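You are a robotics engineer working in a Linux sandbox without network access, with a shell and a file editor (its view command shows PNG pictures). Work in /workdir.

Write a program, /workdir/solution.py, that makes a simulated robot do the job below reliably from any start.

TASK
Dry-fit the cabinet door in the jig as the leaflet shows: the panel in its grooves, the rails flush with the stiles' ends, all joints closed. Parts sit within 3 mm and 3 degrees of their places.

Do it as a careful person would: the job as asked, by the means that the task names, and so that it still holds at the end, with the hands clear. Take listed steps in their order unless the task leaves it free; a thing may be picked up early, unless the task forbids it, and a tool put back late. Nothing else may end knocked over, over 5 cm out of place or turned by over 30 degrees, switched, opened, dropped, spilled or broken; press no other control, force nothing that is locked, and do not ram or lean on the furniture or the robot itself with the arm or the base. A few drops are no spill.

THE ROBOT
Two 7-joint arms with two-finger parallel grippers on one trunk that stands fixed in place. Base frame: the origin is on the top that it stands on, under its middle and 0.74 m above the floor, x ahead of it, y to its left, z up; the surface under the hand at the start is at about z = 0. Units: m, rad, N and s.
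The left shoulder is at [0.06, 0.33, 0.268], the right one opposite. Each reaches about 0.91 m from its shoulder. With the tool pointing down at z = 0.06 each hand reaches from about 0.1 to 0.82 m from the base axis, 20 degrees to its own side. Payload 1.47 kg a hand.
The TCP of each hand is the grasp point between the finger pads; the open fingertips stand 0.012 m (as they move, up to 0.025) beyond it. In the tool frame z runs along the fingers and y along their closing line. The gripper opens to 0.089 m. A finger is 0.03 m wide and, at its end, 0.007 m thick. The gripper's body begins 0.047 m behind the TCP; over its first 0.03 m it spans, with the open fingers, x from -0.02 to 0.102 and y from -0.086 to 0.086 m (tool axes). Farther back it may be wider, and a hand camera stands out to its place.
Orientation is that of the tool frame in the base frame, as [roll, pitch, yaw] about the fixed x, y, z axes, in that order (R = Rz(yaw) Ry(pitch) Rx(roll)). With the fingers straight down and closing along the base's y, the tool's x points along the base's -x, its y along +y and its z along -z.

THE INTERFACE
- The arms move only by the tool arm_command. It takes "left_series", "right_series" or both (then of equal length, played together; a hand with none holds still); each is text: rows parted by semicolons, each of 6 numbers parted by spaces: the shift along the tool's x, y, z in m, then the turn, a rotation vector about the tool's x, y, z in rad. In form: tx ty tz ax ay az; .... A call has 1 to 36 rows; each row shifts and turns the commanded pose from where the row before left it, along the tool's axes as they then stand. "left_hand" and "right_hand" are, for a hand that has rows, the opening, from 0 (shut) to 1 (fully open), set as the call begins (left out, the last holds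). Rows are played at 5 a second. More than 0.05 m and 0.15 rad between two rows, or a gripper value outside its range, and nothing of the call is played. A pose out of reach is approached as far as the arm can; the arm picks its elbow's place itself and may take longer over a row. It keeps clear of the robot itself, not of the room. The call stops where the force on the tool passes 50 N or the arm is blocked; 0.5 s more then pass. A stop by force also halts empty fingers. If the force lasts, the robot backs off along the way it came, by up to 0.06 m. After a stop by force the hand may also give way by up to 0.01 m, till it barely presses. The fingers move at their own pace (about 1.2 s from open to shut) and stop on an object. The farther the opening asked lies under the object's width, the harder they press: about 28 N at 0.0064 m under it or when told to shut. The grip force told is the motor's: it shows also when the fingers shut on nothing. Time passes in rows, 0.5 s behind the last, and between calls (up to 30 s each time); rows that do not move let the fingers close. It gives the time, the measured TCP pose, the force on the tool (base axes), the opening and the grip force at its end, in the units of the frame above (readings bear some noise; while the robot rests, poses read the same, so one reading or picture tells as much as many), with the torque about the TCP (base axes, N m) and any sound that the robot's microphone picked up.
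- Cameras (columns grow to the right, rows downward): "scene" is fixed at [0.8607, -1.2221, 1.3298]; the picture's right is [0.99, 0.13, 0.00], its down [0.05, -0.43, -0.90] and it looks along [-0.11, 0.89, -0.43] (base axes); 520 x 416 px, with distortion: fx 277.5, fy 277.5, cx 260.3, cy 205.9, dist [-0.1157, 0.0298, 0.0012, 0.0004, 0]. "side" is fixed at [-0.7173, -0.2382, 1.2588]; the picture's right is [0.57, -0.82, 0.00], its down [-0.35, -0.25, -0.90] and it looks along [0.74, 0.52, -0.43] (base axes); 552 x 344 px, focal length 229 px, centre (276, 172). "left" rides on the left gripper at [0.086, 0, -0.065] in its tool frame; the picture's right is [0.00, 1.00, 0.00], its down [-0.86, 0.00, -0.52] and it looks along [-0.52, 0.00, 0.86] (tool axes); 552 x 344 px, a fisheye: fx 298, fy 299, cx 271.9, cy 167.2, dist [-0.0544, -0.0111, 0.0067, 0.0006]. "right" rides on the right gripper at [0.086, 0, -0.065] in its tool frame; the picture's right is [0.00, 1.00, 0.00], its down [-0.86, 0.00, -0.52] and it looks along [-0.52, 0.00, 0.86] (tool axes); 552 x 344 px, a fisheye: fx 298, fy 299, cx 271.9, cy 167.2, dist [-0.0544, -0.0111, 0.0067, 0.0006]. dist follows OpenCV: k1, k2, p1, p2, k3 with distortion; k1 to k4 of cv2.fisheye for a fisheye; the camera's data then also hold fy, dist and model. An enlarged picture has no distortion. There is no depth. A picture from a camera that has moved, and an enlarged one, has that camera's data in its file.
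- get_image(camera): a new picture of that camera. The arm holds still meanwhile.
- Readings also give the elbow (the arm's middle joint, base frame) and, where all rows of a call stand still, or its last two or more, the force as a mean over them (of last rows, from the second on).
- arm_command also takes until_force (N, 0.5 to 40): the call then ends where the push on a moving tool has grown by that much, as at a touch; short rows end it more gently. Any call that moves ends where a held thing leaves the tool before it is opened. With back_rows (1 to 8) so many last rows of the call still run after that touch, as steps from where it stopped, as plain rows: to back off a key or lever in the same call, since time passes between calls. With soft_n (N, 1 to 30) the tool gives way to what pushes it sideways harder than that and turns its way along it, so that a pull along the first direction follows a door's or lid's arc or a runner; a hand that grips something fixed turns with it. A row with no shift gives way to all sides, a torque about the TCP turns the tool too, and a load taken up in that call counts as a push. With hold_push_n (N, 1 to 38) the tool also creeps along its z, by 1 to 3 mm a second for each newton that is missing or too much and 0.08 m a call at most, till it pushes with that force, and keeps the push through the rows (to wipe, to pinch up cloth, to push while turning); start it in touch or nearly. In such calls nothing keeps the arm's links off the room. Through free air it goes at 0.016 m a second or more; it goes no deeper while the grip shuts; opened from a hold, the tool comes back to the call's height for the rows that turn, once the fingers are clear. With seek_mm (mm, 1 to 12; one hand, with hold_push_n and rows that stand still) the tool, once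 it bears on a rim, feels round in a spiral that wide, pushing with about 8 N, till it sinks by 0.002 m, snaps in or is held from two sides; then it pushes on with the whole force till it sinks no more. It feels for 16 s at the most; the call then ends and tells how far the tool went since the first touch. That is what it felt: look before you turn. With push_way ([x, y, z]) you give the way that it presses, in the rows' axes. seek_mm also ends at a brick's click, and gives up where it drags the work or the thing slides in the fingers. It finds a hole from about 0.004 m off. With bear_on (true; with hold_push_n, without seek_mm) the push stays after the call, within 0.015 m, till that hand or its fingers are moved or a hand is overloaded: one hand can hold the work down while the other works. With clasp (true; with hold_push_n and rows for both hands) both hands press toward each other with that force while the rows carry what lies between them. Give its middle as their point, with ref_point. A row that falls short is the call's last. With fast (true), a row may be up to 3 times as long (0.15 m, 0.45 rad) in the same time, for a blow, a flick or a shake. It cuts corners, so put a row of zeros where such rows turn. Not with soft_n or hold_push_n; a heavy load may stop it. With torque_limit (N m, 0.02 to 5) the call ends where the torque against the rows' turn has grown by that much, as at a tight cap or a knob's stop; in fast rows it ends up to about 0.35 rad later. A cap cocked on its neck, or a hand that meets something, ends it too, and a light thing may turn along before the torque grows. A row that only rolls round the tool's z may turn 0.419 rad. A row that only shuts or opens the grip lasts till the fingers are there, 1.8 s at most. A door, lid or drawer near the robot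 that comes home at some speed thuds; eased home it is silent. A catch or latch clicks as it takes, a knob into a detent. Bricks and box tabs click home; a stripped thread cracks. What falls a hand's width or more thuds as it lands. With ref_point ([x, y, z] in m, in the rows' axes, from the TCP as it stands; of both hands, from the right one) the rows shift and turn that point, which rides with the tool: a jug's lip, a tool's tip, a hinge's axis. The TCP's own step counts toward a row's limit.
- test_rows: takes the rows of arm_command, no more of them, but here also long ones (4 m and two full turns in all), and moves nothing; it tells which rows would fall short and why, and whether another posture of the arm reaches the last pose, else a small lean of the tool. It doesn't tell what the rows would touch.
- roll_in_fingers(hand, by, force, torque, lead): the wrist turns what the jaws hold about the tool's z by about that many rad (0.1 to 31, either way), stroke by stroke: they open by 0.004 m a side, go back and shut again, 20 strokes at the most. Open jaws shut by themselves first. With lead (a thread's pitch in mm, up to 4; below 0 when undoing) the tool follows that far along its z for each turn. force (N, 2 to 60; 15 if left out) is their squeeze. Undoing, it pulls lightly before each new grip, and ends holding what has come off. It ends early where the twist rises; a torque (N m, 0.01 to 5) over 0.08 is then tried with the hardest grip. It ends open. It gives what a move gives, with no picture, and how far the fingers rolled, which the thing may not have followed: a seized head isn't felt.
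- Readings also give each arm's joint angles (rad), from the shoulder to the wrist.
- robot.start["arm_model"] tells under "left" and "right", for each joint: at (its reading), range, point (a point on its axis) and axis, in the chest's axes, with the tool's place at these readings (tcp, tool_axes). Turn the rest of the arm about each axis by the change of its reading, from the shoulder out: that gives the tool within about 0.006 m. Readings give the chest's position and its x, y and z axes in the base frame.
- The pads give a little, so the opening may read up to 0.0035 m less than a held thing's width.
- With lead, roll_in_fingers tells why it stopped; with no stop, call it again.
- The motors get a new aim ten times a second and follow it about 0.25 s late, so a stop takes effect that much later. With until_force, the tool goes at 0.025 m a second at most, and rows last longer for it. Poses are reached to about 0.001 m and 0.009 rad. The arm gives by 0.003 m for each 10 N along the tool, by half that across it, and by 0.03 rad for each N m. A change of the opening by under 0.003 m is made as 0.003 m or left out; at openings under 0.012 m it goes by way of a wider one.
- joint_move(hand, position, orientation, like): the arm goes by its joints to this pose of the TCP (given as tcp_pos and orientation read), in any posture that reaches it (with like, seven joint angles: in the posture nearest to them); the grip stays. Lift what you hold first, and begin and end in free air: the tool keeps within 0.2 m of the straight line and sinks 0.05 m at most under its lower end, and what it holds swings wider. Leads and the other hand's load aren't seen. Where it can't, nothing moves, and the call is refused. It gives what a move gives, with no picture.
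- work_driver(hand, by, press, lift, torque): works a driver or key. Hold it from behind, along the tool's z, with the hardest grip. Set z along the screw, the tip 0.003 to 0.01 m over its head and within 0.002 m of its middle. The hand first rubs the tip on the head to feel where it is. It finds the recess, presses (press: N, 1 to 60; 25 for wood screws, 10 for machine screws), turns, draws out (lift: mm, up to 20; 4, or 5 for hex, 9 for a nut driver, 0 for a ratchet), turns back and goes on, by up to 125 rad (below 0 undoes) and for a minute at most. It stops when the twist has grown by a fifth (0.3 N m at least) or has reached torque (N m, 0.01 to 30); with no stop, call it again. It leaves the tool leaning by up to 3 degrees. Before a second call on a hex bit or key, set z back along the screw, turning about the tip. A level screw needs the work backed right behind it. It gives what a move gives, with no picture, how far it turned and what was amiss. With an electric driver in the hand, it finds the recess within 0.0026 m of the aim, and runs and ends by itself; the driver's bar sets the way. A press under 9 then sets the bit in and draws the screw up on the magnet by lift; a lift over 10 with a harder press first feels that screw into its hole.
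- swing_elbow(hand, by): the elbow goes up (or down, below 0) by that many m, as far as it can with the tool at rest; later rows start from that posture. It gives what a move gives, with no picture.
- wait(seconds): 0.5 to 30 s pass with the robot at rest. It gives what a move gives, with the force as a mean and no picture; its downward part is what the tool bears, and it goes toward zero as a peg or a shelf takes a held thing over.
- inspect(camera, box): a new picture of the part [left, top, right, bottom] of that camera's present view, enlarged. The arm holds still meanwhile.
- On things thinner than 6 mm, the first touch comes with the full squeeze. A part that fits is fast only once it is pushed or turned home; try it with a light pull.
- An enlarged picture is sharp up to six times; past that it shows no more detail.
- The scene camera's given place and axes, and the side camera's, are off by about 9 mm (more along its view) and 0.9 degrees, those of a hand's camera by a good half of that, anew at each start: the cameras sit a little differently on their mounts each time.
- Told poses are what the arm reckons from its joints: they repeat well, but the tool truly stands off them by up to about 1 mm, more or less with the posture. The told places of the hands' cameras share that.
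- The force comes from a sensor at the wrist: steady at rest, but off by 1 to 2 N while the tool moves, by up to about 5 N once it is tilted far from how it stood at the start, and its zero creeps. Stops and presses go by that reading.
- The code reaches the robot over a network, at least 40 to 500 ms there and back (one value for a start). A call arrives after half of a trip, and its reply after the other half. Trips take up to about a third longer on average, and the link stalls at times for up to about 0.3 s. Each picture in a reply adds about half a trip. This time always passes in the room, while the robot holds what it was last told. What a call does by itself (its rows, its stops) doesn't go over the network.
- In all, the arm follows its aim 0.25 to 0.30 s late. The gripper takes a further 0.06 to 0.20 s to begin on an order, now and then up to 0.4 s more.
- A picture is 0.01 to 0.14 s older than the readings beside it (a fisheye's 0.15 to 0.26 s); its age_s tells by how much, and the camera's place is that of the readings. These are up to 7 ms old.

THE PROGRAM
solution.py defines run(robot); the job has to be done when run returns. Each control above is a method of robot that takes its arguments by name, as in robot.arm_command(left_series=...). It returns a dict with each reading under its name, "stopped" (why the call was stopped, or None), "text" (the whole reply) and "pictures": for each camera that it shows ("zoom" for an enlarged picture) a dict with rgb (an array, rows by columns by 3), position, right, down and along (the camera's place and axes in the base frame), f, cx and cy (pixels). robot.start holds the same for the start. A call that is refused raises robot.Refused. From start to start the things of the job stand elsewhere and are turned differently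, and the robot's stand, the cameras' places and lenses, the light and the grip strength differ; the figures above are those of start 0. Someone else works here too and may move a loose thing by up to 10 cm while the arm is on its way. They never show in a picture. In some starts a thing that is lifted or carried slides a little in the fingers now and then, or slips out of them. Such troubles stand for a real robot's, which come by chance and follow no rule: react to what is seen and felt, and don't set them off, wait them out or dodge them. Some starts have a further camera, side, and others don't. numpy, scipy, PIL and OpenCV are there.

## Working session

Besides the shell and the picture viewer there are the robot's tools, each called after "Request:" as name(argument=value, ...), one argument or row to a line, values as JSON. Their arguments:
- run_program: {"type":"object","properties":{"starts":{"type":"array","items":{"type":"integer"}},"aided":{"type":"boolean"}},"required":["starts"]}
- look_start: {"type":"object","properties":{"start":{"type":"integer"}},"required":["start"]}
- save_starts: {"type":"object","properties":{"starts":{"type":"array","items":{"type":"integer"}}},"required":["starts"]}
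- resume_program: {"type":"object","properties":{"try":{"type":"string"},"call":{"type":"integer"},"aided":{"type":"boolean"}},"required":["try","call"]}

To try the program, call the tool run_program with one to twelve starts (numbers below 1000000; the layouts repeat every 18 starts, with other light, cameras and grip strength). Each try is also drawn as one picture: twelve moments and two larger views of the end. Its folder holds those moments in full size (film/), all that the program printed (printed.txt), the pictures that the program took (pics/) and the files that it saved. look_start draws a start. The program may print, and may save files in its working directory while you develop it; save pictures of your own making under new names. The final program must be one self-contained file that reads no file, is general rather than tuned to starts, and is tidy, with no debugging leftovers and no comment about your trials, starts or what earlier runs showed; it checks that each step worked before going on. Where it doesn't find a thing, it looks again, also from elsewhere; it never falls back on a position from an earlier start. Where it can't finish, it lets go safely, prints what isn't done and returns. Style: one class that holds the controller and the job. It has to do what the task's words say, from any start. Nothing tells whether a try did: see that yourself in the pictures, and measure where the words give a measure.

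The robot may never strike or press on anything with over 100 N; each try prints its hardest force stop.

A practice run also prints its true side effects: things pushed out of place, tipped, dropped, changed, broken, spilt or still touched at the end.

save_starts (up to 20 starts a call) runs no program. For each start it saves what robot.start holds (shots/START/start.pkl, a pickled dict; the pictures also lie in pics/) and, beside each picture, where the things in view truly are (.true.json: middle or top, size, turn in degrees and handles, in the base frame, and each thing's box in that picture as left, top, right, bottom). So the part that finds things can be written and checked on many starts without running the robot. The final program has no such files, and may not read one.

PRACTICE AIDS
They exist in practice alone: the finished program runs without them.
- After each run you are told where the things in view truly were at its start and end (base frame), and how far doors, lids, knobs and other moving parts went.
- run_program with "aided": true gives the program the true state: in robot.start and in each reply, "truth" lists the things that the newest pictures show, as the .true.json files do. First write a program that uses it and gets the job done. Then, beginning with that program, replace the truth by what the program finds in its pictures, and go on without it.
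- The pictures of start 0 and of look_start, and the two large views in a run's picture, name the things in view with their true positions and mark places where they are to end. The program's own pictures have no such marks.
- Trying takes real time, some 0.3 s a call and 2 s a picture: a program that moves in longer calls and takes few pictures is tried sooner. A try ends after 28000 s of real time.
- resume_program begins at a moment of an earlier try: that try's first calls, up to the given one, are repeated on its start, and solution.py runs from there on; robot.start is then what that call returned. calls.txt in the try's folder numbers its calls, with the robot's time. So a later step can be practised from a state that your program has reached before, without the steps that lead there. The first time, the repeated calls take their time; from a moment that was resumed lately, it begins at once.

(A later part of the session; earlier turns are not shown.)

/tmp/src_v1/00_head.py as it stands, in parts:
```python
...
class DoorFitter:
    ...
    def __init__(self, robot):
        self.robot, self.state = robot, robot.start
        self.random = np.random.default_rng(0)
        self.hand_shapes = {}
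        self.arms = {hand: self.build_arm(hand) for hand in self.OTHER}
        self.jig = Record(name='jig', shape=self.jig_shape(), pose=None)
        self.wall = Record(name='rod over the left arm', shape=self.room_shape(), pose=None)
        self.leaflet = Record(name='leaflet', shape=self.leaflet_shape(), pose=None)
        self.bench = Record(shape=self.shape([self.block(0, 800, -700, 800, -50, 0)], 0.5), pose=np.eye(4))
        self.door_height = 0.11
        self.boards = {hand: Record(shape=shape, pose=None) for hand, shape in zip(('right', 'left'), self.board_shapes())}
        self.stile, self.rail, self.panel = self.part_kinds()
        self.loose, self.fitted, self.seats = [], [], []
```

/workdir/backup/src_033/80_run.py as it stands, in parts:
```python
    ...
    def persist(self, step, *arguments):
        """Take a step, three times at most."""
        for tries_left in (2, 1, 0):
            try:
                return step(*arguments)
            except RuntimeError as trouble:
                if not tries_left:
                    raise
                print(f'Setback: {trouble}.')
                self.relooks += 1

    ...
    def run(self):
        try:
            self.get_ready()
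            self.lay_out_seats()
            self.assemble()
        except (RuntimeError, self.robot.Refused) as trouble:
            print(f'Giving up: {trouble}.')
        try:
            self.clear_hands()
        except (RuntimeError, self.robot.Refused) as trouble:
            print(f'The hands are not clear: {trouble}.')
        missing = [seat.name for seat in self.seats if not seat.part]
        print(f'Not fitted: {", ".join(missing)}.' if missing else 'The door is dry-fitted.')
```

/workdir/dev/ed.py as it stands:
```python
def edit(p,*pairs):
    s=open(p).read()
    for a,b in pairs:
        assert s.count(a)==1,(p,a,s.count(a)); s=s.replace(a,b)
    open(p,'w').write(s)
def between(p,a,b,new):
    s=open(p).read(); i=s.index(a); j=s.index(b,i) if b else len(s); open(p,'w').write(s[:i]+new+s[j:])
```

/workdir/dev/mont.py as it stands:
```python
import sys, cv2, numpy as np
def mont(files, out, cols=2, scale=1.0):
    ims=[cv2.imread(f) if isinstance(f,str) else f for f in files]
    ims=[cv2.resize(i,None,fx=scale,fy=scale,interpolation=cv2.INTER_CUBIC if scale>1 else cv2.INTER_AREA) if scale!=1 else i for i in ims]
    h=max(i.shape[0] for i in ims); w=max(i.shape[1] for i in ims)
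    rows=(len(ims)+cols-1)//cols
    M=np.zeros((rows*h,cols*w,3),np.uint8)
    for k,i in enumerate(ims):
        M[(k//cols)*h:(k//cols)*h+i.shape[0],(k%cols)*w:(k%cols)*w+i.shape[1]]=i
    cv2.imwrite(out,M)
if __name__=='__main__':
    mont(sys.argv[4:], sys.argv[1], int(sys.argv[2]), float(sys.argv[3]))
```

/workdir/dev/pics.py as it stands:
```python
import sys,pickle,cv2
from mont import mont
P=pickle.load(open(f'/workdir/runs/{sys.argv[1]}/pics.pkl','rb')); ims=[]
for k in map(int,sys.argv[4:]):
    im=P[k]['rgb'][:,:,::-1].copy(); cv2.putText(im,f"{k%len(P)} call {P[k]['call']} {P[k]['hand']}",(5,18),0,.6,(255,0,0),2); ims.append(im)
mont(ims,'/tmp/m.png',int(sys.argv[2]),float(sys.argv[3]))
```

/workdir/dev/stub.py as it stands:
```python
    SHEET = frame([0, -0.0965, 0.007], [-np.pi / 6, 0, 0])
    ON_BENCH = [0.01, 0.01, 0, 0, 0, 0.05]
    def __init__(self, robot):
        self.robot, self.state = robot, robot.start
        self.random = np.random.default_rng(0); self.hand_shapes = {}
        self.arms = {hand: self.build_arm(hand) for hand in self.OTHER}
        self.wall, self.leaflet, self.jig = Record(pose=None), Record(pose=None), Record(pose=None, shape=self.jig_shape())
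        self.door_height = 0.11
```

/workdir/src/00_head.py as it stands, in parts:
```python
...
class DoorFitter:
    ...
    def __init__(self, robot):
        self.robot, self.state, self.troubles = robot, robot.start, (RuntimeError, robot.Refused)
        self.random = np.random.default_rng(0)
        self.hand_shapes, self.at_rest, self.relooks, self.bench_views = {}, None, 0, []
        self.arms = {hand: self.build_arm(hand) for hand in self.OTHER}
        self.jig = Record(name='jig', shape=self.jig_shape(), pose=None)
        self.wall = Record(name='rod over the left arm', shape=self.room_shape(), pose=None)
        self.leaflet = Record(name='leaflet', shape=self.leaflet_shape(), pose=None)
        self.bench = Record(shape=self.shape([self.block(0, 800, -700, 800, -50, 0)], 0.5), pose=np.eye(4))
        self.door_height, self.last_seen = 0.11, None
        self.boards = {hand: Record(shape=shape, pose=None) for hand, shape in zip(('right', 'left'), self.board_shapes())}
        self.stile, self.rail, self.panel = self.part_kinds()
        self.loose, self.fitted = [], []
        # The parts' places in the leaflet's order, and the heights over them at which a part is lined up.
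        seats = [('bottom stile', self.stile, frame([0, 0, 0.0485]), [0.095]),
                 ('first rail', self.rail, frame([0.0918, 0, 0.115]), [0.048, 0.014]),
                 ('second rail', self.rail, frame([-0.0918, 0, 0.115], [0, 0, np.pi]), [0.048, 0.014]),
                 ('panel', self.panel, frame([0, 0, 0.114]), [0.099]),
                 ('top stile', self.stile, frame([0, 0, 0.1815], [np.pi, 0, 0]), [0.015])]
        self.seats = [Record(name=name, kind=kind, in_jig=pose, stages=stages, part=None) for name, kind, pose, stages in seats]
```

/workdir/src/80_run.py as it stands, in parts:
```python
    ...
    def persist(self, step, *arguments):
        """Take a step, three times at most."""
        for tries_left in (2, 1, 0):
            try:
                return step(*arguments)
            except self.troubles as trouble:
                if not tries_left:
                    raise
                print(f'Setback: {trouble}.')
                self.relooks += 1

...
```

```bash
cd /workdir && cat src/45_find.py src/50_grasp.py src/70_job.py; cat dev/final
```

```text
    # ------------------------------------------------------------------ finding the parts

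    def things(self, *but):
        """Everything known to stand on the bench."""
        things = [self.jig, self.leaflet, *self.boards.values(), *self.loose, *self.fitted]
        return [thing for thing in things if thing.pose is not None and not any(thing is other for other in but)]

    def sight_lines(self, view):
        """The straight edges of a picture: their ends in pixels, and the rays through these."""
        grey = np.uint8(np.clip(150 + 130 * (view.tone[..., 1] - np.median(view.tone[..., 1])), 0, 255))
        ends = cv2.createLineSegmentDetector(quant=1.0).detect(grey)[0].reshape(-1, 2, 2)
        camera, ends = self.camera(view), ends[np.argsort(-length(ends[:, 1] - ends[:, 0]))]
        rays = np.dstack([(ends - view.centre) / view.focal, np.ones((len(ends), 2))]) @ camera[:3, :3].T
        off_leaflet = ~self.hidden(self.leaflet, camera[:3, 3], camera[:3, 3] + rays.mean(1))
        return ends[off_leaflet][:260], rays[off_leaflet][:260]

    def edges_in_space(self, views):
        """Straight edges over the bench that two pictures agree on, best first: [edge, end, 3]."""
        found = []
        for (a, (_, rays)), (b, (ends, far)) in itertools.permutations([(v, self.sight_lines(v)) for v in views], 2):
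            eye, planes = self.camera(a)[:3, 3], unit(np.cross(far[:, 0], far[:, 1]))
            ranges = planes @ (self.camera(b)[:3, 3] - eye) / (rays @ planes.T + 1e-12)
            heights = eye[2] + ranges * rays[..., 2:]
            crossing = np.abs(unit(np.cross(rays[:, 0], rays[:, 1])) @ planes.T) < 0.985
            i, j = np.nonzero(crossing & np.all((heights > -0.003) & (heights < 0.17), 1))
            edges, span = eye + ranges[i, :, j, None] * rays[i], ends[j, 1:] - ends[j, :1]
            low, high = np.sort(np.sum((self.pixels(b, edges) - ends[j, :1]) * span, 2) / length(span) ** 2).T
            shared = (np.minimum(high, 1) - np.maximum(low, 0)) / (np.maximum(high, 1) - np.minimum(low, 0))
            found.append(np.c_[edges.reshape(-1, 6), shared][shared > 0.4])
        found = np.vstack(found)
        edges = found[:, :6].reshape(-1, 2, 3)
        points, ways = np.linspace(edges[:, 0], edges[:, 1], 7)[1:-1], unit(edges[:, 1] - edges[:, 0])
        scores = found[:, 6] + sum(np.minimum(2 * self.on_edges(view, points, ways, 2), 1).mean(0) ** 2 for view in views)
        return edges[np.argsort(-scores)[:3000]]

    @staticmethod
    def corners(edges):
        """Where two edges meet at a right angle: the corner, its three directions and how far both edges reach."""
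        middles, ways, spans = edges.mean(1), unit(edges[:, 1] - edges[:, 0]), length(edges[:, 1] - edges[:, 0])
        i, j = np.nonzero((np.abs(ways @ ways.T) < 0.12) & (spans[:, None] > spans) & (cdist(middles, middles) < 0.2))
        apart = middles[j] - middles[i]
        first, second = -np.sum(apart * ways[i], 1), np.sum(apart * ways[j], 1)
        u, v = ways[i] * np.sign(first)[:, None], ways[j] * np.sign(second)[:, None]
        w = unit(np.cross(u, v))
        middle, half = np.abs(np.c_[first, second]), np.c_[spans[i], spans[j]] / 2
        meet = (np.abs(np.sum(apart * w, 1)) < 0.003) & np.all((middle - half > -0.004) & (middle - half < 0.03), 1)
        return (middles[i] - middle[:, :1] * u)[meet], np.stack([u, np.cross(w, u), w], 2)[meet], (middle + half)[meet]

    @staticmethod
    def level_corners(edges):
        """The same for both ends of each level edge, taken for the top edge of a part that stands or lies."""
        edges = edges[np.abs(unit(edges[:, 1] - edges[:, 0])[:, 2]) < 0.2]
        edges = np.r_[edges, edges[:, ::-1]]
        spans, u = length(edges[:, 1] - edges[:, 0]), unit(edges[:, 1] - edges[:, 0])
        w = unit(np.cross(u, [0, 0, -1]))
        return edges[:, 0], np.stack([u, np.cross(w, u), w], 2), np.c_[spans, spans * np.nan]

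    def guesses(self, kind, edges, views):
        """Poses that put a part's corner on one of the edges' corners, the likeliest distinct ones."""
        origins, ways, spans = map(np.concatenate, zip(self.corners(edges), self.level_corners(edges)))
        poses = []
        for order, side in itertools.product(itertools.permutations(range(3)), (1, -1)):
            size = kind.size[list(order)]
            fits = ~np.any((spans > size[:2] + 0.005) | (spans < 0.3 * size[:2]), 1)
            some = np.tile(np.eye(4), (fits.sum(), 1, 1))
            some[:, :3, order] = ways[fits]
            some[:, :3, 1] *= np.linalg.det(some)[:, None]
            some[:, :3, 3] = origins[fits] + ways[fits] @ (size * [1, 1, side] / 2)
            poses.append(some)
        poses = np.concatenate(poses)
        poses = poses[poses[:, 2, 3] - np.abs(poses[:, 2, :3]) @ kind.size / 2 > -0.006]
        cells = np.c_[poses[:, :3, 3] / 0.003, np.abs(poses[:, :3, :3]).reshape(-1, 9) / 0.08].round()
        poses = poses[np.unique(cells, axis=0, return_index=True)[1]]
        signs = np.array([np.roll([along, a, b], axis) for axis in range(3) for a in (1, -1) for b in (1, -1)
                          for along in ((-0.75, -0.25, 0.25, 0.75) if axis != 1 else (0,))])
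        points, faces = moved(poses, signs * kind.size / 2), np.trunc(signs)
        along = (faces == 0) @ poses[:, :3, :3].transpose(0, 2, 1)
        scores = 0
        for view in views:
            eyes = moved(inverse(poses), self.camera(view)[None, :3, 3])
            seen = np.any(eyes * faces > kind.size / 2, 2)
            scores = scores + (seen * self.on_edges(view, points, along, 2)).sum(1) / seen.sum(1)
        chosen = []
        while len(chosen) < 8 and scores.max(initial=0) > 0:
            chosen.append(poses[scores.argmax()])
            scores[np.abs(moved(inverse(chosen[-1]), points) / (kind.size / 2 + 0.005)).max((1, 2)) < 1] = 0
        return chosen

    def redness(self, part, views, others):
        """The share of a part's visible bulk that is redder than the bench, as the door's wood is."""
        points, votes = moved(part.pose, part.shape.filling), [np.zeros(1)]
        for view in views:
            column, row = np.rint(self.pixels(view, points[self.visible(view, points, others)])).astype(int).T
            red = cv2.blur(view.tone[..., 0] - view.tone[..., 1], (5, 5))
            votes.append(np.clip((red[row, column] - np.median(red[::8, ::8])) / 0.04, 0, 1))
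        return np.concatenate(votes).mean()

    def settle(self, part, views, starts, reaches):
        """Fit a loose part from each of these poses and keep the best fit. The views give a little, as the arm does."""
        fits, others = [], self.things(part)
        for part.pose in starts:
            self.adjust([part], views, [(part, self.LOOSE)] + [(view, self.IN_VIEW / 4) for view in views], reaches, others)
            fits.append((self.support(part, views, others), part.pose))
            for view in views:
                view.pose = np.eye(4)
        part.quality, part.pose = max(fits, key=lambda fit: fit[0])
        part.quality *= 0.4 + 0.6 * self.redness(part, views, others)

    def room_between(self, shape, poses, things):
        """The least gap between a shape, at any of these poses, and the things; negative where they overlap."""
        least, poses = 0.05, np.reshape(poses, (-1, 4, 4))
        for thing in things:
            into = inverse(thing.pose) @ poses
            for solid, points in ((thing.shape, moved(into, shape.points)), (shape, moved(inverse(into), thing.shape.points))):
                near = np.all((points > solid.low - 0.02) & (points < solid.high + 0.02), -1)
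                least = self.depth(solid, points[near]).min(initial=least)
        return least

    def find_parts(self, views, wanted):
        """Add to the loose parts those of the wanted kinds that the pictures show."""
        edges = self.edges_in_space(views)
        for kind in wanted:
            for thing in self.things():
                edges = edges[self.depth(thing.shape, moved(inverse(thing.pose), edges)).max(1) > 0.0025]
            guesses = self.guesses(kind, edges[:900], views) + [seat.pose for seat in self.seats if seat.kind is kind]
            parts = [Record(kind=kind, shape=kind.shape, pose=pose) for pose in guesses
                     if self.room_between(kind.shape, pose, self.things()) > -0.005]
            for part in parts:
                self.settle(part, views, part.pose @ kind.confused[:2], (5, 4, 3, 3, 2, 2))
            print('   find', kind.name, sorted([round(float(p.quality), 2) for p in parts])[::-1][:3])  #D
            parts = [part for part in parts if part.quality > 0.5]
            self.loose += sorted(parts, key=lambda part: -part.quality)[:1]

    def find_board(self, hand, views):
        board, side = self.boards[hand], np.arange(0.1, 0.58, 0.007) * (1 if hand == 'left' else -1)
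        if board.pose is not None:
            self.adjust([board], views, [(board, self.ON_BENCH)], (8, 6, 4, 3, 2, 2), self.things(board))
        if board.pose is None or self.support(board, views, self.things(board)) < 0.4:
            board.pose, places = None, self.places(np.arange(0.38, 0.62, 0.007), side, np.arange(0, np.pi, 0.06))
            if self.search(board, views, places, self.ON_BENCH, self.things()) < 0.3:
                board.pose = None

    def survey(self, middle):
        """Look over a piece of the bench from four sides; forget what is no longer there and note what is."""
        hand, side = ('left', 1) if middle[1] > 0.1 else ('right', -1)
        self.park(self.OTHER[hand])
        views = self.views_of(hand, [*middle, 0.03], half_angle=0.55, offsets=[
            (0.03, 0.21 * side, 0.4), (0.22, 0, 0.4), (0.01, -0.22 * side, 0.4), (-0.13, -0.04 * side, 0.44)])
        self.loose = [part for part in self.loose if length(part.pose[:2, 3] - middle) > 0.2]
        if abs(middle[1]) > 0.2:
            self.find_board(hand, views)
        wanted = [self.stile, self.stile, self.panel, self.rail, self.rail]
        for part in self.loose + self.fitted:
            del wanted[[kind is part.kind for kind in wanted].index(True)]
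        self.find_parts(views, wanted)

    def find_missing_parts(self):
        """Look for parts that are not accounted for: where one was last seen, then all over the bench."""
        places = [(0.49, 0.37), (0.5, -0.25), (0.5, 0.05), (0.36, 0.3), (0.36, -0.3), (0.56, 0.46), (0.56, -0.4), (0.36, 0)]
        if self.last_seen is not None:
            places.insert(0, np.clip(self.last_seen, (0.36, -0.4), (0.56, 0.46)))
            places.sort(key=lambda place: length(place - self.last_seen))
        for place in places:
            if len(self.loose + self.fitted) < len(self.seats):
                self.survey(place)

    def examine(self, part):
        """Take a close look at a loose part from three sides, above all for where its groove is."""
        hand, middle = 'left' if part.pose[1, 3] > 0.05 else 'right', part.pose[:3, 3]
        self.park(self.OTHER[hand])
        views = self.views_of(hand, middle, [(0, -0.19, 0.29), (0.17, 0, 0.3), (0, 0.19, 0.29)],
                              half_angle=0.18 + length(part.kind.size))
        before = part.pose  #D
        self.settle(part, views, part.pose @ part.kind.confused, (12, 8, 6, 4, 3, 2, 2))
        print('   examine', part.kind.name, round(part.quality, 2), mm(inverse(before) @ part.pose))  #D
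        if part.quality < 0.45:
            self.forget(part)
            raise RuntimeError(f'the {part.kind.name} is no longer where it was')

    def forget(self, part):
        self.loose, self.last_seen = [other for other in self.loose if other is not part], part.pose[:2, 3]

    # ------------------------------------------------------------------ choosing grasps

    def grasps(self, kind):
        """The ways to pinch a part, in its own frame: one list for each turn of the hand."""
        half, families = kind.size / 2, []
        pad = np.array(list(itertools.product(np.linspace(-0.013, 0.013, 7), [0], np.linspace(-0.033, -0.001, 17))))
        marks = [np.linspace(-h, h, 2 * round(h / np.clip(h / 4, 0.003, 0.02)) + 1) for h in half]
        for axis, angle, roll in itertools.product(np.flatnonzero(half < 0.04), np.arange(24) * np.pi / 12, (1, -1)):
            closing, width = np.eye(3)[axis], kind.size[axis]
            along = frame(turn=angle * closing)[:3, (axis + 1) % 3]
            turn, family = np.c_[np.cross(roll * closing, along), roll * closing, along], []
            for tip in itertools.product(*[[0] if k == axis else marks[k] for k in range(3)]):
                pose, touch = frame(tip - along * self.fingertip(width), turn), moved(frame(tip, turn), pad)
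                touch = touch[np.all(np.abs(touch) < half, 1)]
                x, _, z = moved(inverse(pose), kind.shape.points[::3]).T
                if len(touch) > 0.16 * len(pad) and not np.any((z < -0.033) & (x > -0.04) & (x < 0.115)):
                    family.append(Record(pose=pose, width=width, by_faces=axis == 1, touch=touch.mean(0),
                                         cost=2 * len(pad) / len(touch) + along @ tip))
            families += [family] if family else []
        return families

    def crowding(self, grasp, pose, things):
        """How closely the hand passes the things on its way to a grasp, at the opening that suits best."""
        way = np.array([pose @ grasp.pose @ frame([0, 0, -back]) for back in (0, 0.02, 0.045)])
        shut = [self.room_between(self.hand_shape(grasp.width), way[0], [thing]) for thing in things]
        best = np.inf, grasp.width
        for opening in np.minimum(grasp.width + np.array([0.026, 0.016, 0.008]), 0.089) if min(shut) > 0.001 else ():
            rooms = np.minimum(shut, [self.room_between(self.hand_shape(opening), way, [thing]) for thing in things])
            rooms = np.r_[rooms, (opening - grasp.width) / 2]
            cost = np.sum(np.maximum(0.008 - rooms, 0) ** 2) / 0.002 ** 2
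            if rooms.min() > 0.001 and cost < best[0]:
                best = cost, opening
        return best

    def holds(self, part, poses, things, by_faces):
        """The ways in which a hand can come down to the part at each of these poses, the easiest first."""
        holds = []
        for family in part.kind.grasps:
            leans = np.array([np.arccos(np.clip(-(pose @ family[0].pose)[2, 2], -1, 1)) for pose in poses])
            if leans.max() > 0.9 or (by_faces and not family[0].by_faces):
                continue
            costs = [grasp.cost + (length(poses[-1][:2, :3] @ grasp.touch) / 0.025) ** 2 for grasp in family]
            least, best = np.inf, None
            for k in np.argsort(costs):
                if costs[k] < least:
                    crowding, openings = zip(*(self.crowding(family[k], pose, things) for pose in poses))
                    if costs[k] + sum(crowding) < least:
                        least, best = costs[k] + sum(crowding), dict(grasp=family[k], openings=openings)
            for hand in self.arms if best else ():
                postures, efforts = zip(*(self.posture_for(hand, *self.way_down(part, pose, best['grasp']),
                                                           other=self.arms[self.OTHER[hand]].rest) for pose in poses))
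                if sum(efforts) < np.inf:
                    holds.append(Record(hand=hand, postures=postures, **best,
                                        cost=least + 6 * leans @ leans + 0.5 * sum(efforts) + length(postures[0] - postures[-1])))
        return sorted(holds, key=lambda hold: hold.cost)

    def way_down(self, part, pose, grasp):
        """Two tool poses: with the part lifted clear of all the work, and with the part at this pose."""
        lowest = moved(pose, part.shape.corners)[:, 2].min()
        near_door = length(pose[:2, 3] - self.jig.pose[:2, 3]) < 0.25
        height = max((self.door_height if near_door else 0.11) + 0.035 - lowest, 0.03)
        return [frame([0, 0, height]) @ pose @ grasp.pose, pose @ grasp.pose]

    def meeting(self, part, giver, taker):
        """The postures in which one hand offers a part and the other is about to take it: low, and not over the door."""
        grasps = {hold.hand: hold.grasp.pose for hold in (giver, taker)}
        facing = Rotation.align_vectors([0, 1, 0], grasps['right'][:3, 2] - grasps['left'][:3, 2])[0].as_matrix()
        places = np.array([[0.49, self.jig.pose[1, 3] + y, z] for y in (0, 0.12, -0.12, 0.22, -0.22) for z in (0.2, 0.25, 0.3)])
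        risks = 60 * places[:, 2] - 40 * np.minimum(self.distance(self.work_space()[1], places * [1, 1, 0]), 0.12)
        least, best = np.inf, None
        self.arms[giver.hand].load = Record(shape=part.shape, in_hand=inverse(giver.grasp.pose))
        for k, yaw, roll in itertools.product(np.argsort(risks), (0, 0.5, -0.5), np.arange(12) * np.pi / 6):
            pose = frame(places[k], [0, 0, yaw]) @ frame(turn=[0, roll, 0]) @ frame(turn=facing)
            offer, tool = pose @ giver.grasp.pose, pose @ taker.grasp.pose
            if max(offer[2, 2], tool[2, 2]) > 0.2 or risks[k] + 4 > least:
                continue
            posture, cost = self.posture_for(giver.hand, offer, other=self.arms[taker.hand].rest)
            cost += risks[k] + (0 if posture is None else length(posture - giver.postures[0]))
            if cost < least and self.room_between(self.hand_shape(0.05), tool, self.things()) > 0.03:
                before, effort = self.posture_for(taker.hand, tool @ frame([0, 0, -0.12]), tool, other=posture)
                cost += effort + (0 if before is None else length(before - taker.postures[-1]))
                if cost < least:
                    least, best = cost, (posture, before)
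        self.arms[giver.hand].load = None
        return best

    def choose_holds(self, part, seat):
        """How to bring a part to its seat: the hold that lifts it, the hold that sets it in and, if they differ, their meeting."""
        def ranked(*first):
            holds = [Record(goal=seat.pose @ turn, **vars(hold)) for turn in part.kind.alike
                     for hold in self.holds(part, [*first, seat.pose @ turn], things, True)]
            return sorted(holds, key=lambda hold: hold.cost)

        things = [self.bench, *self.things(part)]
        plans = [(hold.cost, hold, hold) for hold in ranked(part.pose)[:1]]
        takers = ranked() if not plans or plans[0][0] > 30 else []
        for hand in self.arms:
            for taker in [hold for hold in takers if hold.hand == hand][:4]:
                in_the_way = Record(shape=self.hand_shape(taker.openings[0]), pose=part.pose @ taker.grasp.pose)
                givers = [hold for hold in self.holds(part, [part.pose], [in_the_way, *things], False) if hold.hand != hand]
                plans += [(giver.cost + taker.cost + 15, giver, taker) for giver in givers[:2]]
        for _, giver, taker in sorted(plans, key=lambda plan: plan[0]):
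            meeting = None if giver is taker else self.meeting(part, giver, taker)
            if giver is taker or meeting:
                return giver, taker, meeting
        return None, None, None

    # ------------------------------------------------------------------ getting ready

    def park(self, hand):
        """Take a hand up and out to its own side."""
        arm = self.arms[hand]
        if arm.rest is None or self.gaps(hand, arm.rest).min() < 0.03 or not self.allowed(hand, arm.rest[None])[0]:
            places = self.places([0.47, 0.55, 0.63], [1.5 * arm.foot[1]], np.arange(-3, 3, 0.6))
            options = [self.posture_for(hand, place @ frame([0, 0, 0.29], self.DOWN)) for place in places]
            options = [(cost + abs(posture[6]), posture) for posture, cost in options if posture is not None]
            if not options:
                raise RuntimeError(f'the {hand} arm has no room to wait')
            arm.rest = min(options, key=lambda option: option[0])[1]
        if length(arm.rest - self.joints(hand)) > 0.2:
            self.travel(hand, arm.rest)

    def calibrate(self, hand, guess=None):
        """See the jig from all round, which also shows how the camera sits on its mount. Returns the jig's pose."""
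        mount, jig, fits = self.arms[hand].mount, Record(shape=self.jig.shape), []
        side, middle = 1 if hand == 'left' else -1, (0.49, 0.03) if guess is None else guess[:2, 3]
        views = self.views_of(hand, [*middle, 0.03], upright=True, offsets=[
            (-0.14, 0, 0.39), (0.01, -0.12 * side, 0.37), (0.17, 0.03 * side, 0.36), (0.01, 0.23 * side, 0.35)])
        guess = self.find_steel_plate(views) if guess is None else guess
        for shift, first in itertools.product((0, 0.02, -0.02), (0, 5)):
            jig.pose, mount.pose = guess @ frame([shift, 0, 0]), np.eye(4)
            self.adjust([jig], views, [(jig, self.ON_BENCH), (mount, self.ON_MOUNT)],
                        (20, 16, 16, 12, 12, 8, 8, 8, 6, 6, 4, 4, 3, 2, 2)[first:])
            fits.append((self.support(jig, views, self.fitted), jig.pose, mount.pose))
        quality, pose, mount.pose = max(fits, key=lambda fit: fit[0])
        print('calibrate', hand, round(quality, 2), motion(pose)[[0, 1, 5]])  #D
        if quality < 0.55:
            raise RuntimeError(f'the {hand} camera does not show the jig')
        self.bench_views = views
        return pose

    def find_jig(self):
        self.jig.pose = self.calibrate('right')

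    def find_leaflet(self):
        views = self.views_of('right', [0.19, 0, 0.14], [(0.33, -0.35, 0.33), (0.45, -0.1, 0.33)])
        places = self.places(np.arange(0.12, 0.27, 0.006), np.arange(-0.13, 0.13, 0.008), np.arange(1.25, 1.9, 0.03))
        self.find(self.leaflet, views, places, [self.jig])
        self.bench_views = self.bench_views[:4] + views

    def find_wall(self):
        views = self.views_of('right', [0, 0.38, 0.47], [(0.42, -0.36, 0.19), (0.3, -0.5, 0.15)])
        views += self.views_of('right', [0.58, -0.42, 0], [(-0.1, 0.1, 0.45)], half_angle=0.57)
        places = self.places(np.arange(-0.08, 0.08, 0.008), np.arange(0.38, 0.68, 0.008), np.arange(-0.1, 0.1, 0.012))
        self.find(self.wall, self.bench_views + views, places, [self.jig, self.leaflet])

    def find(self, thing, views, places, others):
        seen = Record(shape=thing.shape, pose=None)
        quality = self.search(seen, views, places, self.ON_BENCH, others)
        print('find', thing.name, round(quality, 2), motion(seen.pose)[[0, 1, 5]])  #D
        if quality < 0.4:
            raise RuntimeError(f'the pictures do not show the {thing.name}')
        thing.pose = seen.pose

    def slide_leaflet(self, goal):
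        """Take the leaflet by its top edge and carry it just over the bench to another place."""
        def way_to(tool):
            return [frame([0.03, 0, 0.09]) @ tool, frame([-0.006, 0, 0.04]) @ tool, tool]

        start, options = self.leaflet.pose, []
        self.leaflet.pose = min(start, goal, key=lambda pose: pose[1, 3])
        for along, lean, roll in itertools.product((0, 0.03, -0.03), (0, 0.3, -0.3), (0, np.pi)):
            grasp = self.SHEET @ frame([along, 0.001, 0.287], [0, np.pi + lean, 0]) @ frame(turn=[0, 0, roll])
            posture, cost = self.posture_for('right', *way_to(start @ grasp), *way_to(goal @ grasp)[::-1])
            options.append((cost + 30 * abs(along), posture, grasp))
        self.leaflet.pose, (cost, posture, grasp) = start, min(options, key=lambda option: option[0])
        if cost == np.inf:
            raise RuntimeError('the right hand cannot move the leaflet')
        self.travel('right', posture)
        self.grip('right', 0.06)
        if not self.feel('right', way_to(start @ grasp)):
            self.grip('right', 0)
            up = frame([0, 0, 0.004])
            self.feel('right', [up @ start @ grasp, up @ goal @ grasp, goal @ grasp], force=10)
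            self.grip('right', 0.06)
        self.leaflet.pose = self.tool('right') @ inverse(grasp)
        self.play('right', way_to(self.tool('right'))[::-1], 0.015)
        self.grip('right', 0.089)
        self.persist(self.find_leaflet)

    def bring_leaflet(self, goal):
        for tolerance in (0.004, 0.01, 0.015, 0.03):
            if length(moved(self.leaflet.pose - goal, self.leaflet.shape.corners)).max() < tolerance:
                return self.park('right')
            if tolerance < 0.03:
                self.slide_leaflet(goal)
        raise RuntimeError('the leaflet does not come along')

    # Postures that sketch the left arm's way: round the stud, between the rod's tip and the mast, up, and forward.
    WAY_OUT = np.array([[0.15, -0.95, -1.1, 1.55, -0.75, 1.75, 1.6], [-0.25, -0.82, -0.8, 1.3, -0.9, 1.8, 1.1],
                        [-0.8, -1.05, -0.2, 1.65, -1.1, 2.05, 0.8], [-0.85, -1.2, 0, 1.7, -0.2, 2.15, 0.85],
                        [-0.9, -1.15, 0.2, 1.78, -0.05, 1.5, 0.85], [-1.45, -1.3, 0.5, 1.72, -0.25, 1.4, 0.8],
                        [-1.78, -1.1, 0.8, 1.6, -0.25, 1.2, 0.5], [-1.75, -0.3, 0.9, 1.48, -0.05, 1.1, 0.25],
                        [-1.2, 0.45, 1.3, 1.48, 0.2, 1.15, 0.1], [-0.6, 0.75, 0.95, 1.35, 0.45, 1.35, 0],
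                        [0.2, 0.55, 0.1, 1.2, 0.1, 1.45, 0]])

    def way_out(self):
        """Join the sketched way where that is easiest, and fit it to the room as measured."""
        now = self.joints('left')
        room = [self.gaps('left', self.spaced([now, posture], 0.1)).min() for posture in self.WAY_OUT]
        rest = self.WAY_OUT[np.argmax(np.minimum(room, 0) + 1e-4 * np.arange(len(room))):]
        return self.ease('left', np.vstack([self.explore('left', now, rest[0]), rest[1:]]), 80)

    def place_aside(self):
        """The nearest place for the leaflet that is clear of the left arm's way out, the right arm's foot and the jig."""
        def cost(move):
            foot = self.box([-0.21, -0.097, 0], [0.21, 0.097, 0.01], home @ move)
            lacks = [0.006 - (self.distance(self.sheet(home @ move), middles[:, 0]) - radii[0]).min(),
                     0.077 - self.distance(foot, self.arms['right'].foot),
                     0.008 - self.distance(foot, moved(self.jig.pose, self.jig.shape.corners)).min()]
            return 100 * np.maximum(lacks, 0).sum() + np.abs(motion(move)) @ [1, 3, 0, 0, 0, 1]

        home, self.leaflet.pose = self.leaflet.pose, self.leaflet.pose @ frame([-0.1, 0, 0])
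        middles, radii = self.body('left', self.way_out())
        self.leaflet.pose = home
        return home @ min(self.places(-np.arange(0, 0.14, 0.01), -np.arange(0, 0.04, 0.01), (0, 0.04, 0.08, 0.12)), key=cost)

    def free_left_arm(self):
        """Bring the left elbow out from behind the rod. Its shoulder sweeps wide, so the leaflet may have to make way."""
        self.persist(self.find_wall)
        if self.joints('left')[1] < 0.05:
            self.park('right')
            self.bring_leaflet(self.place_aside())
            self.follow('left', self.way_out())

    def get_ready(self):
        self.persist(self.find_jig)
        self.persist(self.find_leaflet)
        home = self.leaflet.pose
        self.persist(self.free_left_arm)
        aside, self.leaflet.pose = self.leaflet.pose, home
        self.park('left')
        self.leaflet.pose = aside
        self.bring_leaflet(home)
        self.persist(self.calibrate, 'left', self.jig.pose)
#!/bin/sh
cd /workdir && { cat src/*.py | grep -v '#D$'; printf '\n\ndef run(robot):\n    DoorFitter(robot).run()\n'; } > solution.py && python3 -m py_compile solution.py
```

```bash
cd /workdir && grep -n "covered\|doubtful" src/60_handle.py && cat > /tmp/e2.py <<'EOF'
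from ed import edit
edit('src/00_head.py',
('''        self.robot, self.state = robot, robot.start
''','''        self.robot, self.state, self.troubles = robot, robot.start, (RuntimeError, robot.Refused)
'''))
s=open('src/80_run.py').read()
s=s.replace('except (RuntimeError, self.robot.Refused) as trouble','except self.troubles as trouble').replace('except RuntimeError as trouble','except self.troubles as trouble')
open('src/80_run.py','w').write(s)
EOF
dev/py /tmp/e2.py; grep -n "troubles" src/*; grep -n "Refused" dev/*.py | head; dev/final && wc solution.py && grep -n "#D\|mm(\|show(\|open(\|pickle\|robot\.n\b" solution.py; awk 'length>130' solution.py | wc -l; python3 -m pyflakes solution.py 2>&1 | head
```

```text
409:            covered = any(part.pose[2, 3] > seat.pose[2, 3] + 0.03 for part in self.fitted)
410:            self.adjust([seen], views, [(seen, self.IN_GRIP / 3 * (np.eye(6)[0] if covered else 1))], (6, 5, 4, 3, 2, 2), others)
420:        doubtful = [seat for seat in self.seats if seat.part and seat.kind is not framed]
432:            doubtful = self.misfits(views, doubtful)
433:            if not doubtful:
436:        for seat in doubtful:
src/00_head.py:59:        self.robot, self.state, self.troubles = robot, robot.start, (RuntimeError, robot.Refused)
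src/80_run.py:9:            except self.troubles as trouble:
src/80_run.py:62:            except self.troubles as trouble:
src/80_run.py:76:        except self.troubles as trouble:
src/80_run.py:80:        except self.troubles as trouble:
dev/base0.py:57:        except s.r.Refused as e:
dev/collect1.py:5:    def __init__(s, r): s.r = r; s.start = r.start; s.Refused = r.Refused
dev/fake.py:22:    Refused=Exception
dev/watch.py:16:    def __init__(s, r): s.r = r; s.start = r.start; s.Refused = r.Refused; s.pics = []; s.trace = []; s.n = 0; s.tag = ''
  1761  11945 102328 solution.py
5
python3.13: No module named pyflakes
```

```bash
cd /workdir && cut -c1-150 runs/033_start109/log.txt | grep -v gauge | head -60; grep -n "drag\|touch\|Setback" runs/033_start111/log.txt | cut -c1-200
```

```text
<0><1><2><3>calibrate right 0.79 [0.5284 0.1282 3.11  ]
<4><5>find leaflet 0.75 [0.1884 0.0438 1.7089]
<6><7><8>find rod over the left arm 0.66 [-0.002   0.621  -0.0007]
<9><10>find leaflet 0.7 [ 0.2003 -0.0547  1.7043]
<11><12>find leaflet 0.73 [0.1848 0.0408 1.7168]
<13><14><15><16>calibrate left 0.83 [0.53   0.1273 3.1105]
<17><18><19><20>   find stile [0.53, 0.33, 0.28]
   find stile [0.33, 0.28, 0.27]
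   find panel [0.49, 0.42, 0.35]
   find rail [0.78, 0.78, 0.57]
   find rail [0.32, 0.28, 0.21]
<21><22><23><24>   find stile [0.8, 0.79, 0.79]
   find panel [0.51, 0.4, 0.39]
   find rail [0.49, 0.49, 0.49]
<25><26><27><28>   find stile [0.88, 0.86, 0.79]
   find panel [0.36, 0.3, 0.29]
   find rail [0.24, 0.16]
<29><30><31><32>   find panel [0.3, 0.27, 0.26]
   find rail [0.78, 0.78, 0.78]
   find rail [0.32, 0.32, 0.32]
<33><34><35><36>   find stile [0.62, 0.46, 0.43]
   find panel [0.39, 0.36, 0.36]
   find rail [0.5, 0.5, 0.43]
<37><38><39>   find stile [0.39, 0.34, 0.23]
   find panel [0.66, 0.51, 0.5]
   find rail [0.8, 0.8, 0.74]
<40><41><42><43>   find stile [0.34, 0.09]
<44><45><46><47>   find stile [0.8, 0.73, 0.69]
   find stile [0.27, 0.18]
<48><49><50>   examine stile 0.86 [0.2 -0.8 -0.1|-5 0 -1]
481 bottom stile r w19 o[45, 45] t[ 0  0 10] lean0 c3 None
<51>   sight right 0.84 [0.1 0.1 -0.4|-0 -0 -0]
<52>   sight right 0.78 [0.1 0.0 -0.5|-0 -0 -0]
   gripped 0.0187 [-0.3, -0.1, -0.4] [-0.4 0.1 1.1|5 5 4]
   weight stile 2.4 False
   lower 0 0 [1.1 -0.6 -25.4|-2 0 -1] [-1.2, -0.4, -0.9] [-0.06, -0.09, -0.03] True
   lower 0 0 [0.8 -0.4 -0.2|-1 -2 2] [-0.7, -0.1, -0.9] [-0.05, -0.2, -0.03] True
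<63><64>   check bottom stile 0.78 [0.1 -0.1 0.5|0 -0 0]
<65><66><67><68>   find stile [0.83, 0.83, 0.76]
   find rail [0.36, 0.15]
<69><70><71><72>   find rail [0.38, 0.26]
<73><74><75><76>   find rail [0.32, 0.28]
<77><78><79><80>   find stile [0.82, 0.82, 0.82]
   find rail [0.32, 0.26, 0.0]
<81><82><83><84>   find stile [0.85, 0.84, 0.64]
   find rail [0.29, 0.0]
<85><86><87><88>   find rail [0.39, 0.0]
<89><90><91><92>   find rail [0.79, 0.79, 0.71]
<93><94><95>   examine rail 0.82 [0.3 -0.5 0.3|4 5 -5]
735 first rail l w19 o[45, 45] t[ -4   0 -28] lean15 c10 None
<96>   sight left 0.84 [0.6 0.1 -0.3|-0 -0 0]
<97>   sight left 0.9 [-0.2 -0.2 -0.2|-0 0 -0]
   gripped 0.0187 [-0.1, -0.4, 0.6] [-0.4 -0.0 1.4|-2 -3 2]
   weight rail 0.7 False
   lower 0 0 [0.1 -0.4 -0.8|-2 -1 -6] [-0.6, -0.5, 0.9] [0.07, 0.0, -0.02] True
<108><109>   check first rail 0.82 [0.2 -0.1 0.7|-0 -3 0]
<110><111><112>   examine rail 0.82 [-0.1 -0.3 -0.4|-1 -3 2]
827 second rail l w19 o[45] t[-14   0 -28] lean30 c7 r w19 o[45] t[-1  0 15] lean30 c4
<113>   sight left 0.87 [-0.8 -0.2 0.3|-0 0 -0]
<114>   sight left 0.83 [-0.3 -0.1 0.1|-0 0 -0]
38:   drag left rail [0.361  0.4107 0.015 ] to [0.31  0.44  0.015] -0.0 [ 0.2578 -0.458  -0.8508] 0.056 6
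40:   touch left [0.2 0.5 -0.0|2 4 2] [-0.5  0.1  0.9]
41:   dragged None [-0.3, -1.0, 0.2] [0.14, -0.02, 0.07] [5.4 -1.2 7.4|-4 -2 -1]
46:   drag left rail [0.3555 0.4135 0.0145] to [0.31   0.44   0.0145] -0.0 [ 0.2442 -0.4523 -0.8578] 0.056 6
48:   touch left [-0.5 -0.6 0.1|-1 4 -2] [-0.2 -0.2  0.3]
49:   dragged None [0.3, -1.6, 1.9] [0.18, -0.11, 0.07] [3.8 -1.5 7.4|-2 2 -1]
54:   drag left rail [0.3485 0.4173 0.0095] to [0.31   0.44   0.0095] -0.0 [ 0.1442 -0.4103 -0.9004] 0.056 6
56:   touch left [-0.5 0.4 -0.0|-2 -2 3] [-0.1  0.1  0. ]
57:   dragged None [2.9, -2.0, 8.2] [0.05, -0.2, 0.04] [-0.8 3.0 0.4|-6 -5 -0]
```

```bash
cd /workdir; for k in stile panel rail; do echo $k; grep -o "find $k \[[0-9.]*" runs/03[123]_start*/log.txt | sed 's/runs\///; s/\/log.txt:find [a-z]* \[/ /' | awk '$2>0.42 && $2<0.68 {printf "%s:%s ", $2, $1; print ""}' | sort | tr '\n' ' '; echo; done; grep -ho "examine [a-z]* [0-9.]*" runs/03[123]_start*/log.txt | awk '$3<0.66' | sort | tr '\n' ';'; dev/py dev/pics.py 033_start109 4 0.7 17 18 19 20 21 22 23 24
```

```text
stile
0.43:032_start5  0.43:032_start5  0.44:032_start17  0.44:032_start17  0.45:031_start11  0.45:031_start11  0.45:032_start1  0.45:032_start1  0.45:032_start6  0.45:032_start6  0.46:031_start13  0.46:031_start13  0.53:033_start109  0.62:033_start106  0.62:033_start109  0.63:032_start2  0.64:032_start2  0.65:031_start9  
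panel
0.49:033_start109  0.51:033_start109  0.66:033_start109  
rail
0.49:033_start109  0.57:033_start102  0.58:032_start12  0.58:032_start2  0.59:033_start111  0.5:033_start109  0.63:033_start104  0.66:032_start2  0.66:033_start101  0.66:033_start108  0.67:032_start12  0.67:032_start14  0.67:032_start4  0.6:032_start3  
examine panel 0.6;examine rail 0.6;examine rail 0.63;examine rail 0.65;examine stile 0.51;examine stile 0.57;examine stile 0.6;examine stile 0.63;examine stile 0.65;
```

View /tmp/m.png

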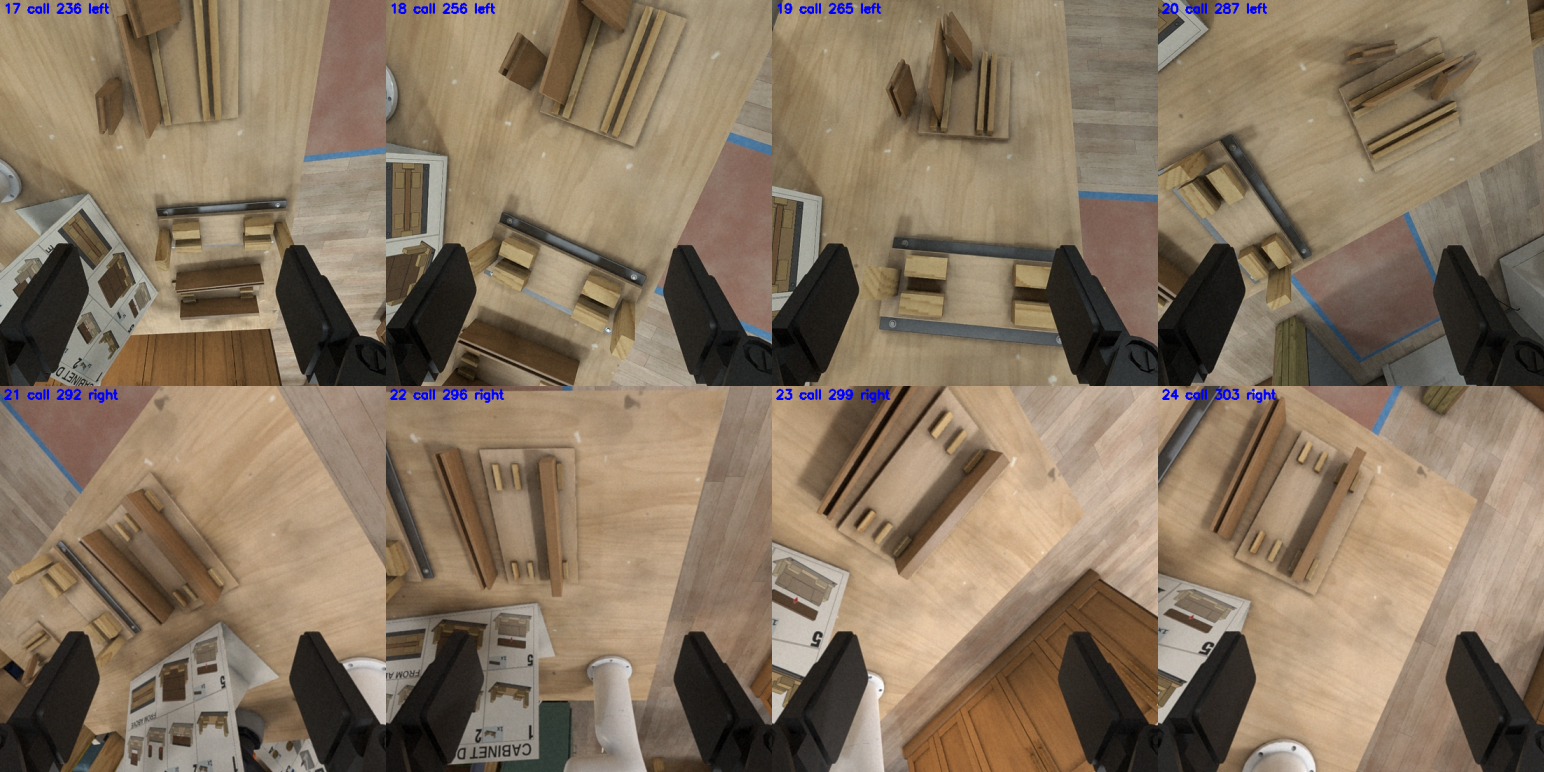

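```bash
cd /workdir && cat dev/off.py; sed -n 1,60p dev/watch.py
```

```text
import sys,types,glob,pickle,time,os; sys.path.insert(0,'/workdir/dev')
import numpy as np, cv2
from mont import mont
np.set_printoptions(precision=4,suppress=True,linewidth=200)
files=sorted(glob.glob('/workdir/src/*.py')); src=''.join(open(f).read() for f in files)
if '__init__' not in src: src+=open('/workdir/dev/stub.py').read()
open(f'/tmp/core{os.getpid()}','w').write(src); os.replace(f'/tmp/core{os.getpid()}','/tmp/core.py'); sys.path.insert(0,'/tmp'); from core import *
def fitter(n=14): return DoorFitter(Record(start=pickle.load(open(f'/workdir/shots/{n}/start.pkl','rb'))))
def load(run,f=None):
    f=f or fitter(); V=[]
    for c in pickle.load(open(f'/workdir/runs/{run}/pics.pkl','rb')):
        if c is None: V.append(None); continue
        if 'state' in c: f.state=c['state']
        else:
            f.state=dict(f.state)
            for h,q in c['q'].items():
                T=f.forward(h,q)[0][0]; f.state.update({h+'_joint angles':q,h+'_tcp_pos':T[:3,3],h+'_orientation':Rotation.from_matrix(T[:3,:3]).as_euler('xyz')})
        v=f.make_view(c['hand'],c); v.rgb=c['rgb']; v.c=c; V.append(v)
    return f,V
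def draw(f,v,things,scale=1.5):
    im=cv2.resize(v.rgb[:,:,::-1],None,fx=scale,fy=scale,interpolation=cv2.INTER_CUBIC)
    for t in things:
        X=moved(t.pose,t.shape.points)
        for p in (f.pixels(v,X[f.visible(v,X,things)])+.5)*scale-.5: cv2.circle(im,(int(p[0]*16),int(p[1]*16)),14,(255,0,0),-1,cv2.LINE_AA,4)
    return im
def calib(f,V,hand='right'):
    f.jig.pose=f.find_steel_plate(V); f.adjust([f.jig],V,[(f.jig,f.ON_BENCH),(f.arms[hand].mount,[.006,.006,.012,.012,.012,.012])],(20,16,16,12,12,8,8,6,4,3,2,2))
def ray(f,v,u,w):
    C=f.camera(v); return C[:3,3],unit(C[:3,:3]@np.r_[(np.array([u,w])-v.centre)/v.focal,1])
def tri(R):
    A=sum(np.eye(3)-np.outer(d,d) for o,d in R); return np.linalg.solve(A,sum((np.eye(3)-np.outer(d,d))@o for o,d in R))
def rect(f,v,o,a,b,m,n):
    g=np.array(o)+np.arange(m)[None,:,None]*np.array(a)+np.arange(n)[:,None,None]*np.array(b)
    return cv2.remap(v.rgb[:,:,::-1],f.pixels(v,g).astype(np.float32),None,cv2.INTER_CUBIC)
NAMES='column loose door mast head rod stud lamp far far2 back leaflet peer'.split()
def worst(f,h,q,**k):
    g=f.gaps(h,q,**k)[0]; n=len(NAMES); return [(int(i//n),NAMES[i%n],round(float(g[i]),3)) for i in np.argsort(g)[:2]]
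def tag(V,*t): return [v for v in V if v.c['tag'] in t]
RUNS={n:f'018_start{n}' for n in (0,12)}|{n:f'019_start{n}' for n in (1,2,3,5,7,9,11,13)}|{n:f'020_start{n}' for n in (4,6,8,10,15,16,17,41)}
def ready(n):
    f,V=load(RUNS[n],fitter(n)); f.views_of=lambda h,*a,**k:tag(V,'jig' if h=='right' else 'jigleft'); f.find_jig(); f.bv=f.bench_views; f.calibrate('left',f.jig.pose); f.lay_out_seats(); return f,V
def truth(n,name=''):
    import json
    T={}
    for p in glob.glob(f'/workdir/shots/{n}/pics/*.true.json'):
        for t in json.load(open(p))['things']: T[t['name']+str(t['centre'])]=t
    return [t for t in T.values() if name in t['name']]
exec(open('/workdir/dev/watch.py').read())
def replay(run,k):
    P=pickle.load(open(f'/workdir/runs/{run}/pics.pkl','rb')); f=fitter(); f.state=P[k]['state']; unsnap(f,P[k]['snap']); return f,P
def view(f,c):
    s=f.state; f.state=c['state']; v=f.make_view(c['hand'],c); v.rgb=c['rgb']; v.c=c; f.state=s; return v


import pickle, time
np.set_printoptions(precision=4, suppress=True, linewidth=170)
import traceback
MAX_CALLS = 2200
def pack(p): return p and {k: (v.name if k == 'kind' else vars(v) if k == 'grasp' else v) for k, v in vars(p).items() if k != 'shape'}
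def snap(f): return dict(jig=f.jig.pose, leaf=f.leaflet.pose, wall=f.wall.pose, boards={h: b.pose for h, b in f.boards.items()}, arms={h: (a.mount.pose, a.rest, pack(a.load)) for h, a in f.arms.items()}, loose=[pack(p) for p in f.loose], seats=[pack(t.part) for t in f.seats])
def unsnap(f, S):
    def unpack(d): return d and Record(**{**d, 'kind': getattr(f, d['kind']), 'shape': getattr(f, d['kind']).shape, 'grasp': Record(**d.get('grasp', {}))})
    f.jig.pose, f.leaflet.pose, f.wall.pose = S['jig'], S['leaf'], S['wall']; f.loose = [unpack(d) for d in S['loose']]
    for h, a in f.arms.items(): f.boards[h].pose = S['boards'][h]; a.mount.pose, a.rest, a.load = *S['arms'][h][:2], unpack(S['arms'][h][2])
    for t, d in zip(f.seats, S['seats']): t.part = unpack(d)
    f.jig.pose is None or f.lay_out_seats()
class Watch:
    def __init__(s, r): s.r = r; s.start = r.start; s.Refused = r.Refused; s.pics = []; s.trace = []; s.n = 0; s.tag = ''
    def __getattr__(s, n):
        def f(**k):
            assert s.n < MAX_CALLS
            o = getattr(s.r, n)(**k); s.n += 1
            for l in o['text'].split('\n'):
                if 'leant' in l or ('stopped' in l and 'until_force' not in k): print('!!', s.n, n, l[:130], o.get(('left' if 'left' in l or 'left_series' in k else 'right') + '_joint angles'))
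            if n == 'inspect':
                c = dict(o['pictures']['zoom']); c.update(hand=k['camera'], state=s.last, call=s.n, tag=s.tag, truth=o.get('truth')); c['snap'] = snap(s.f); c['stack'] = [fr.name for fr in traceback.extract_stack()[-9:-2]]; s.pics.append(c); print(f'<{len(s.pics) - 1}>', end='')
            else: s.last = {a: b for a, b in o.items() if a not in ('pictures', 'text', 'truth')}; s.trace.append((s.n, n, s.last, [fr.name for fr in traceback.extract_stack()[-7:-1]]))
            return o
        return f
    def save(s): pickle.dump(s.trace, open('trace.pkl', 'wb')); pickle.dump(s.pics, open('pics.pkl', 'wb')); print('cpu', round(time.process_time()), 'calls', s.n, 'pics', len(s.pics))
def mm(T): return '[' + ' '.join(f'{v:.1f}' for v in 1000 * motion(T)[:3]) + '|' + ' '.join(f'{v:.0f}' for v in 1000 * motion(T)[3:]) + ']'
def show(h, pose):
    T = pose @ h.grasp.pose
    return f"{h.hand[0]} w{h.grasp.width*1000:.0f} o{[round(o*1000) for o in h.openings]} t{np.round(h.grasp.touch*1000).astype(int)} lean{np.degrees(np.arccos(min(1,-T[2,2]))):.0f} c{h.cost:.0f}"
```

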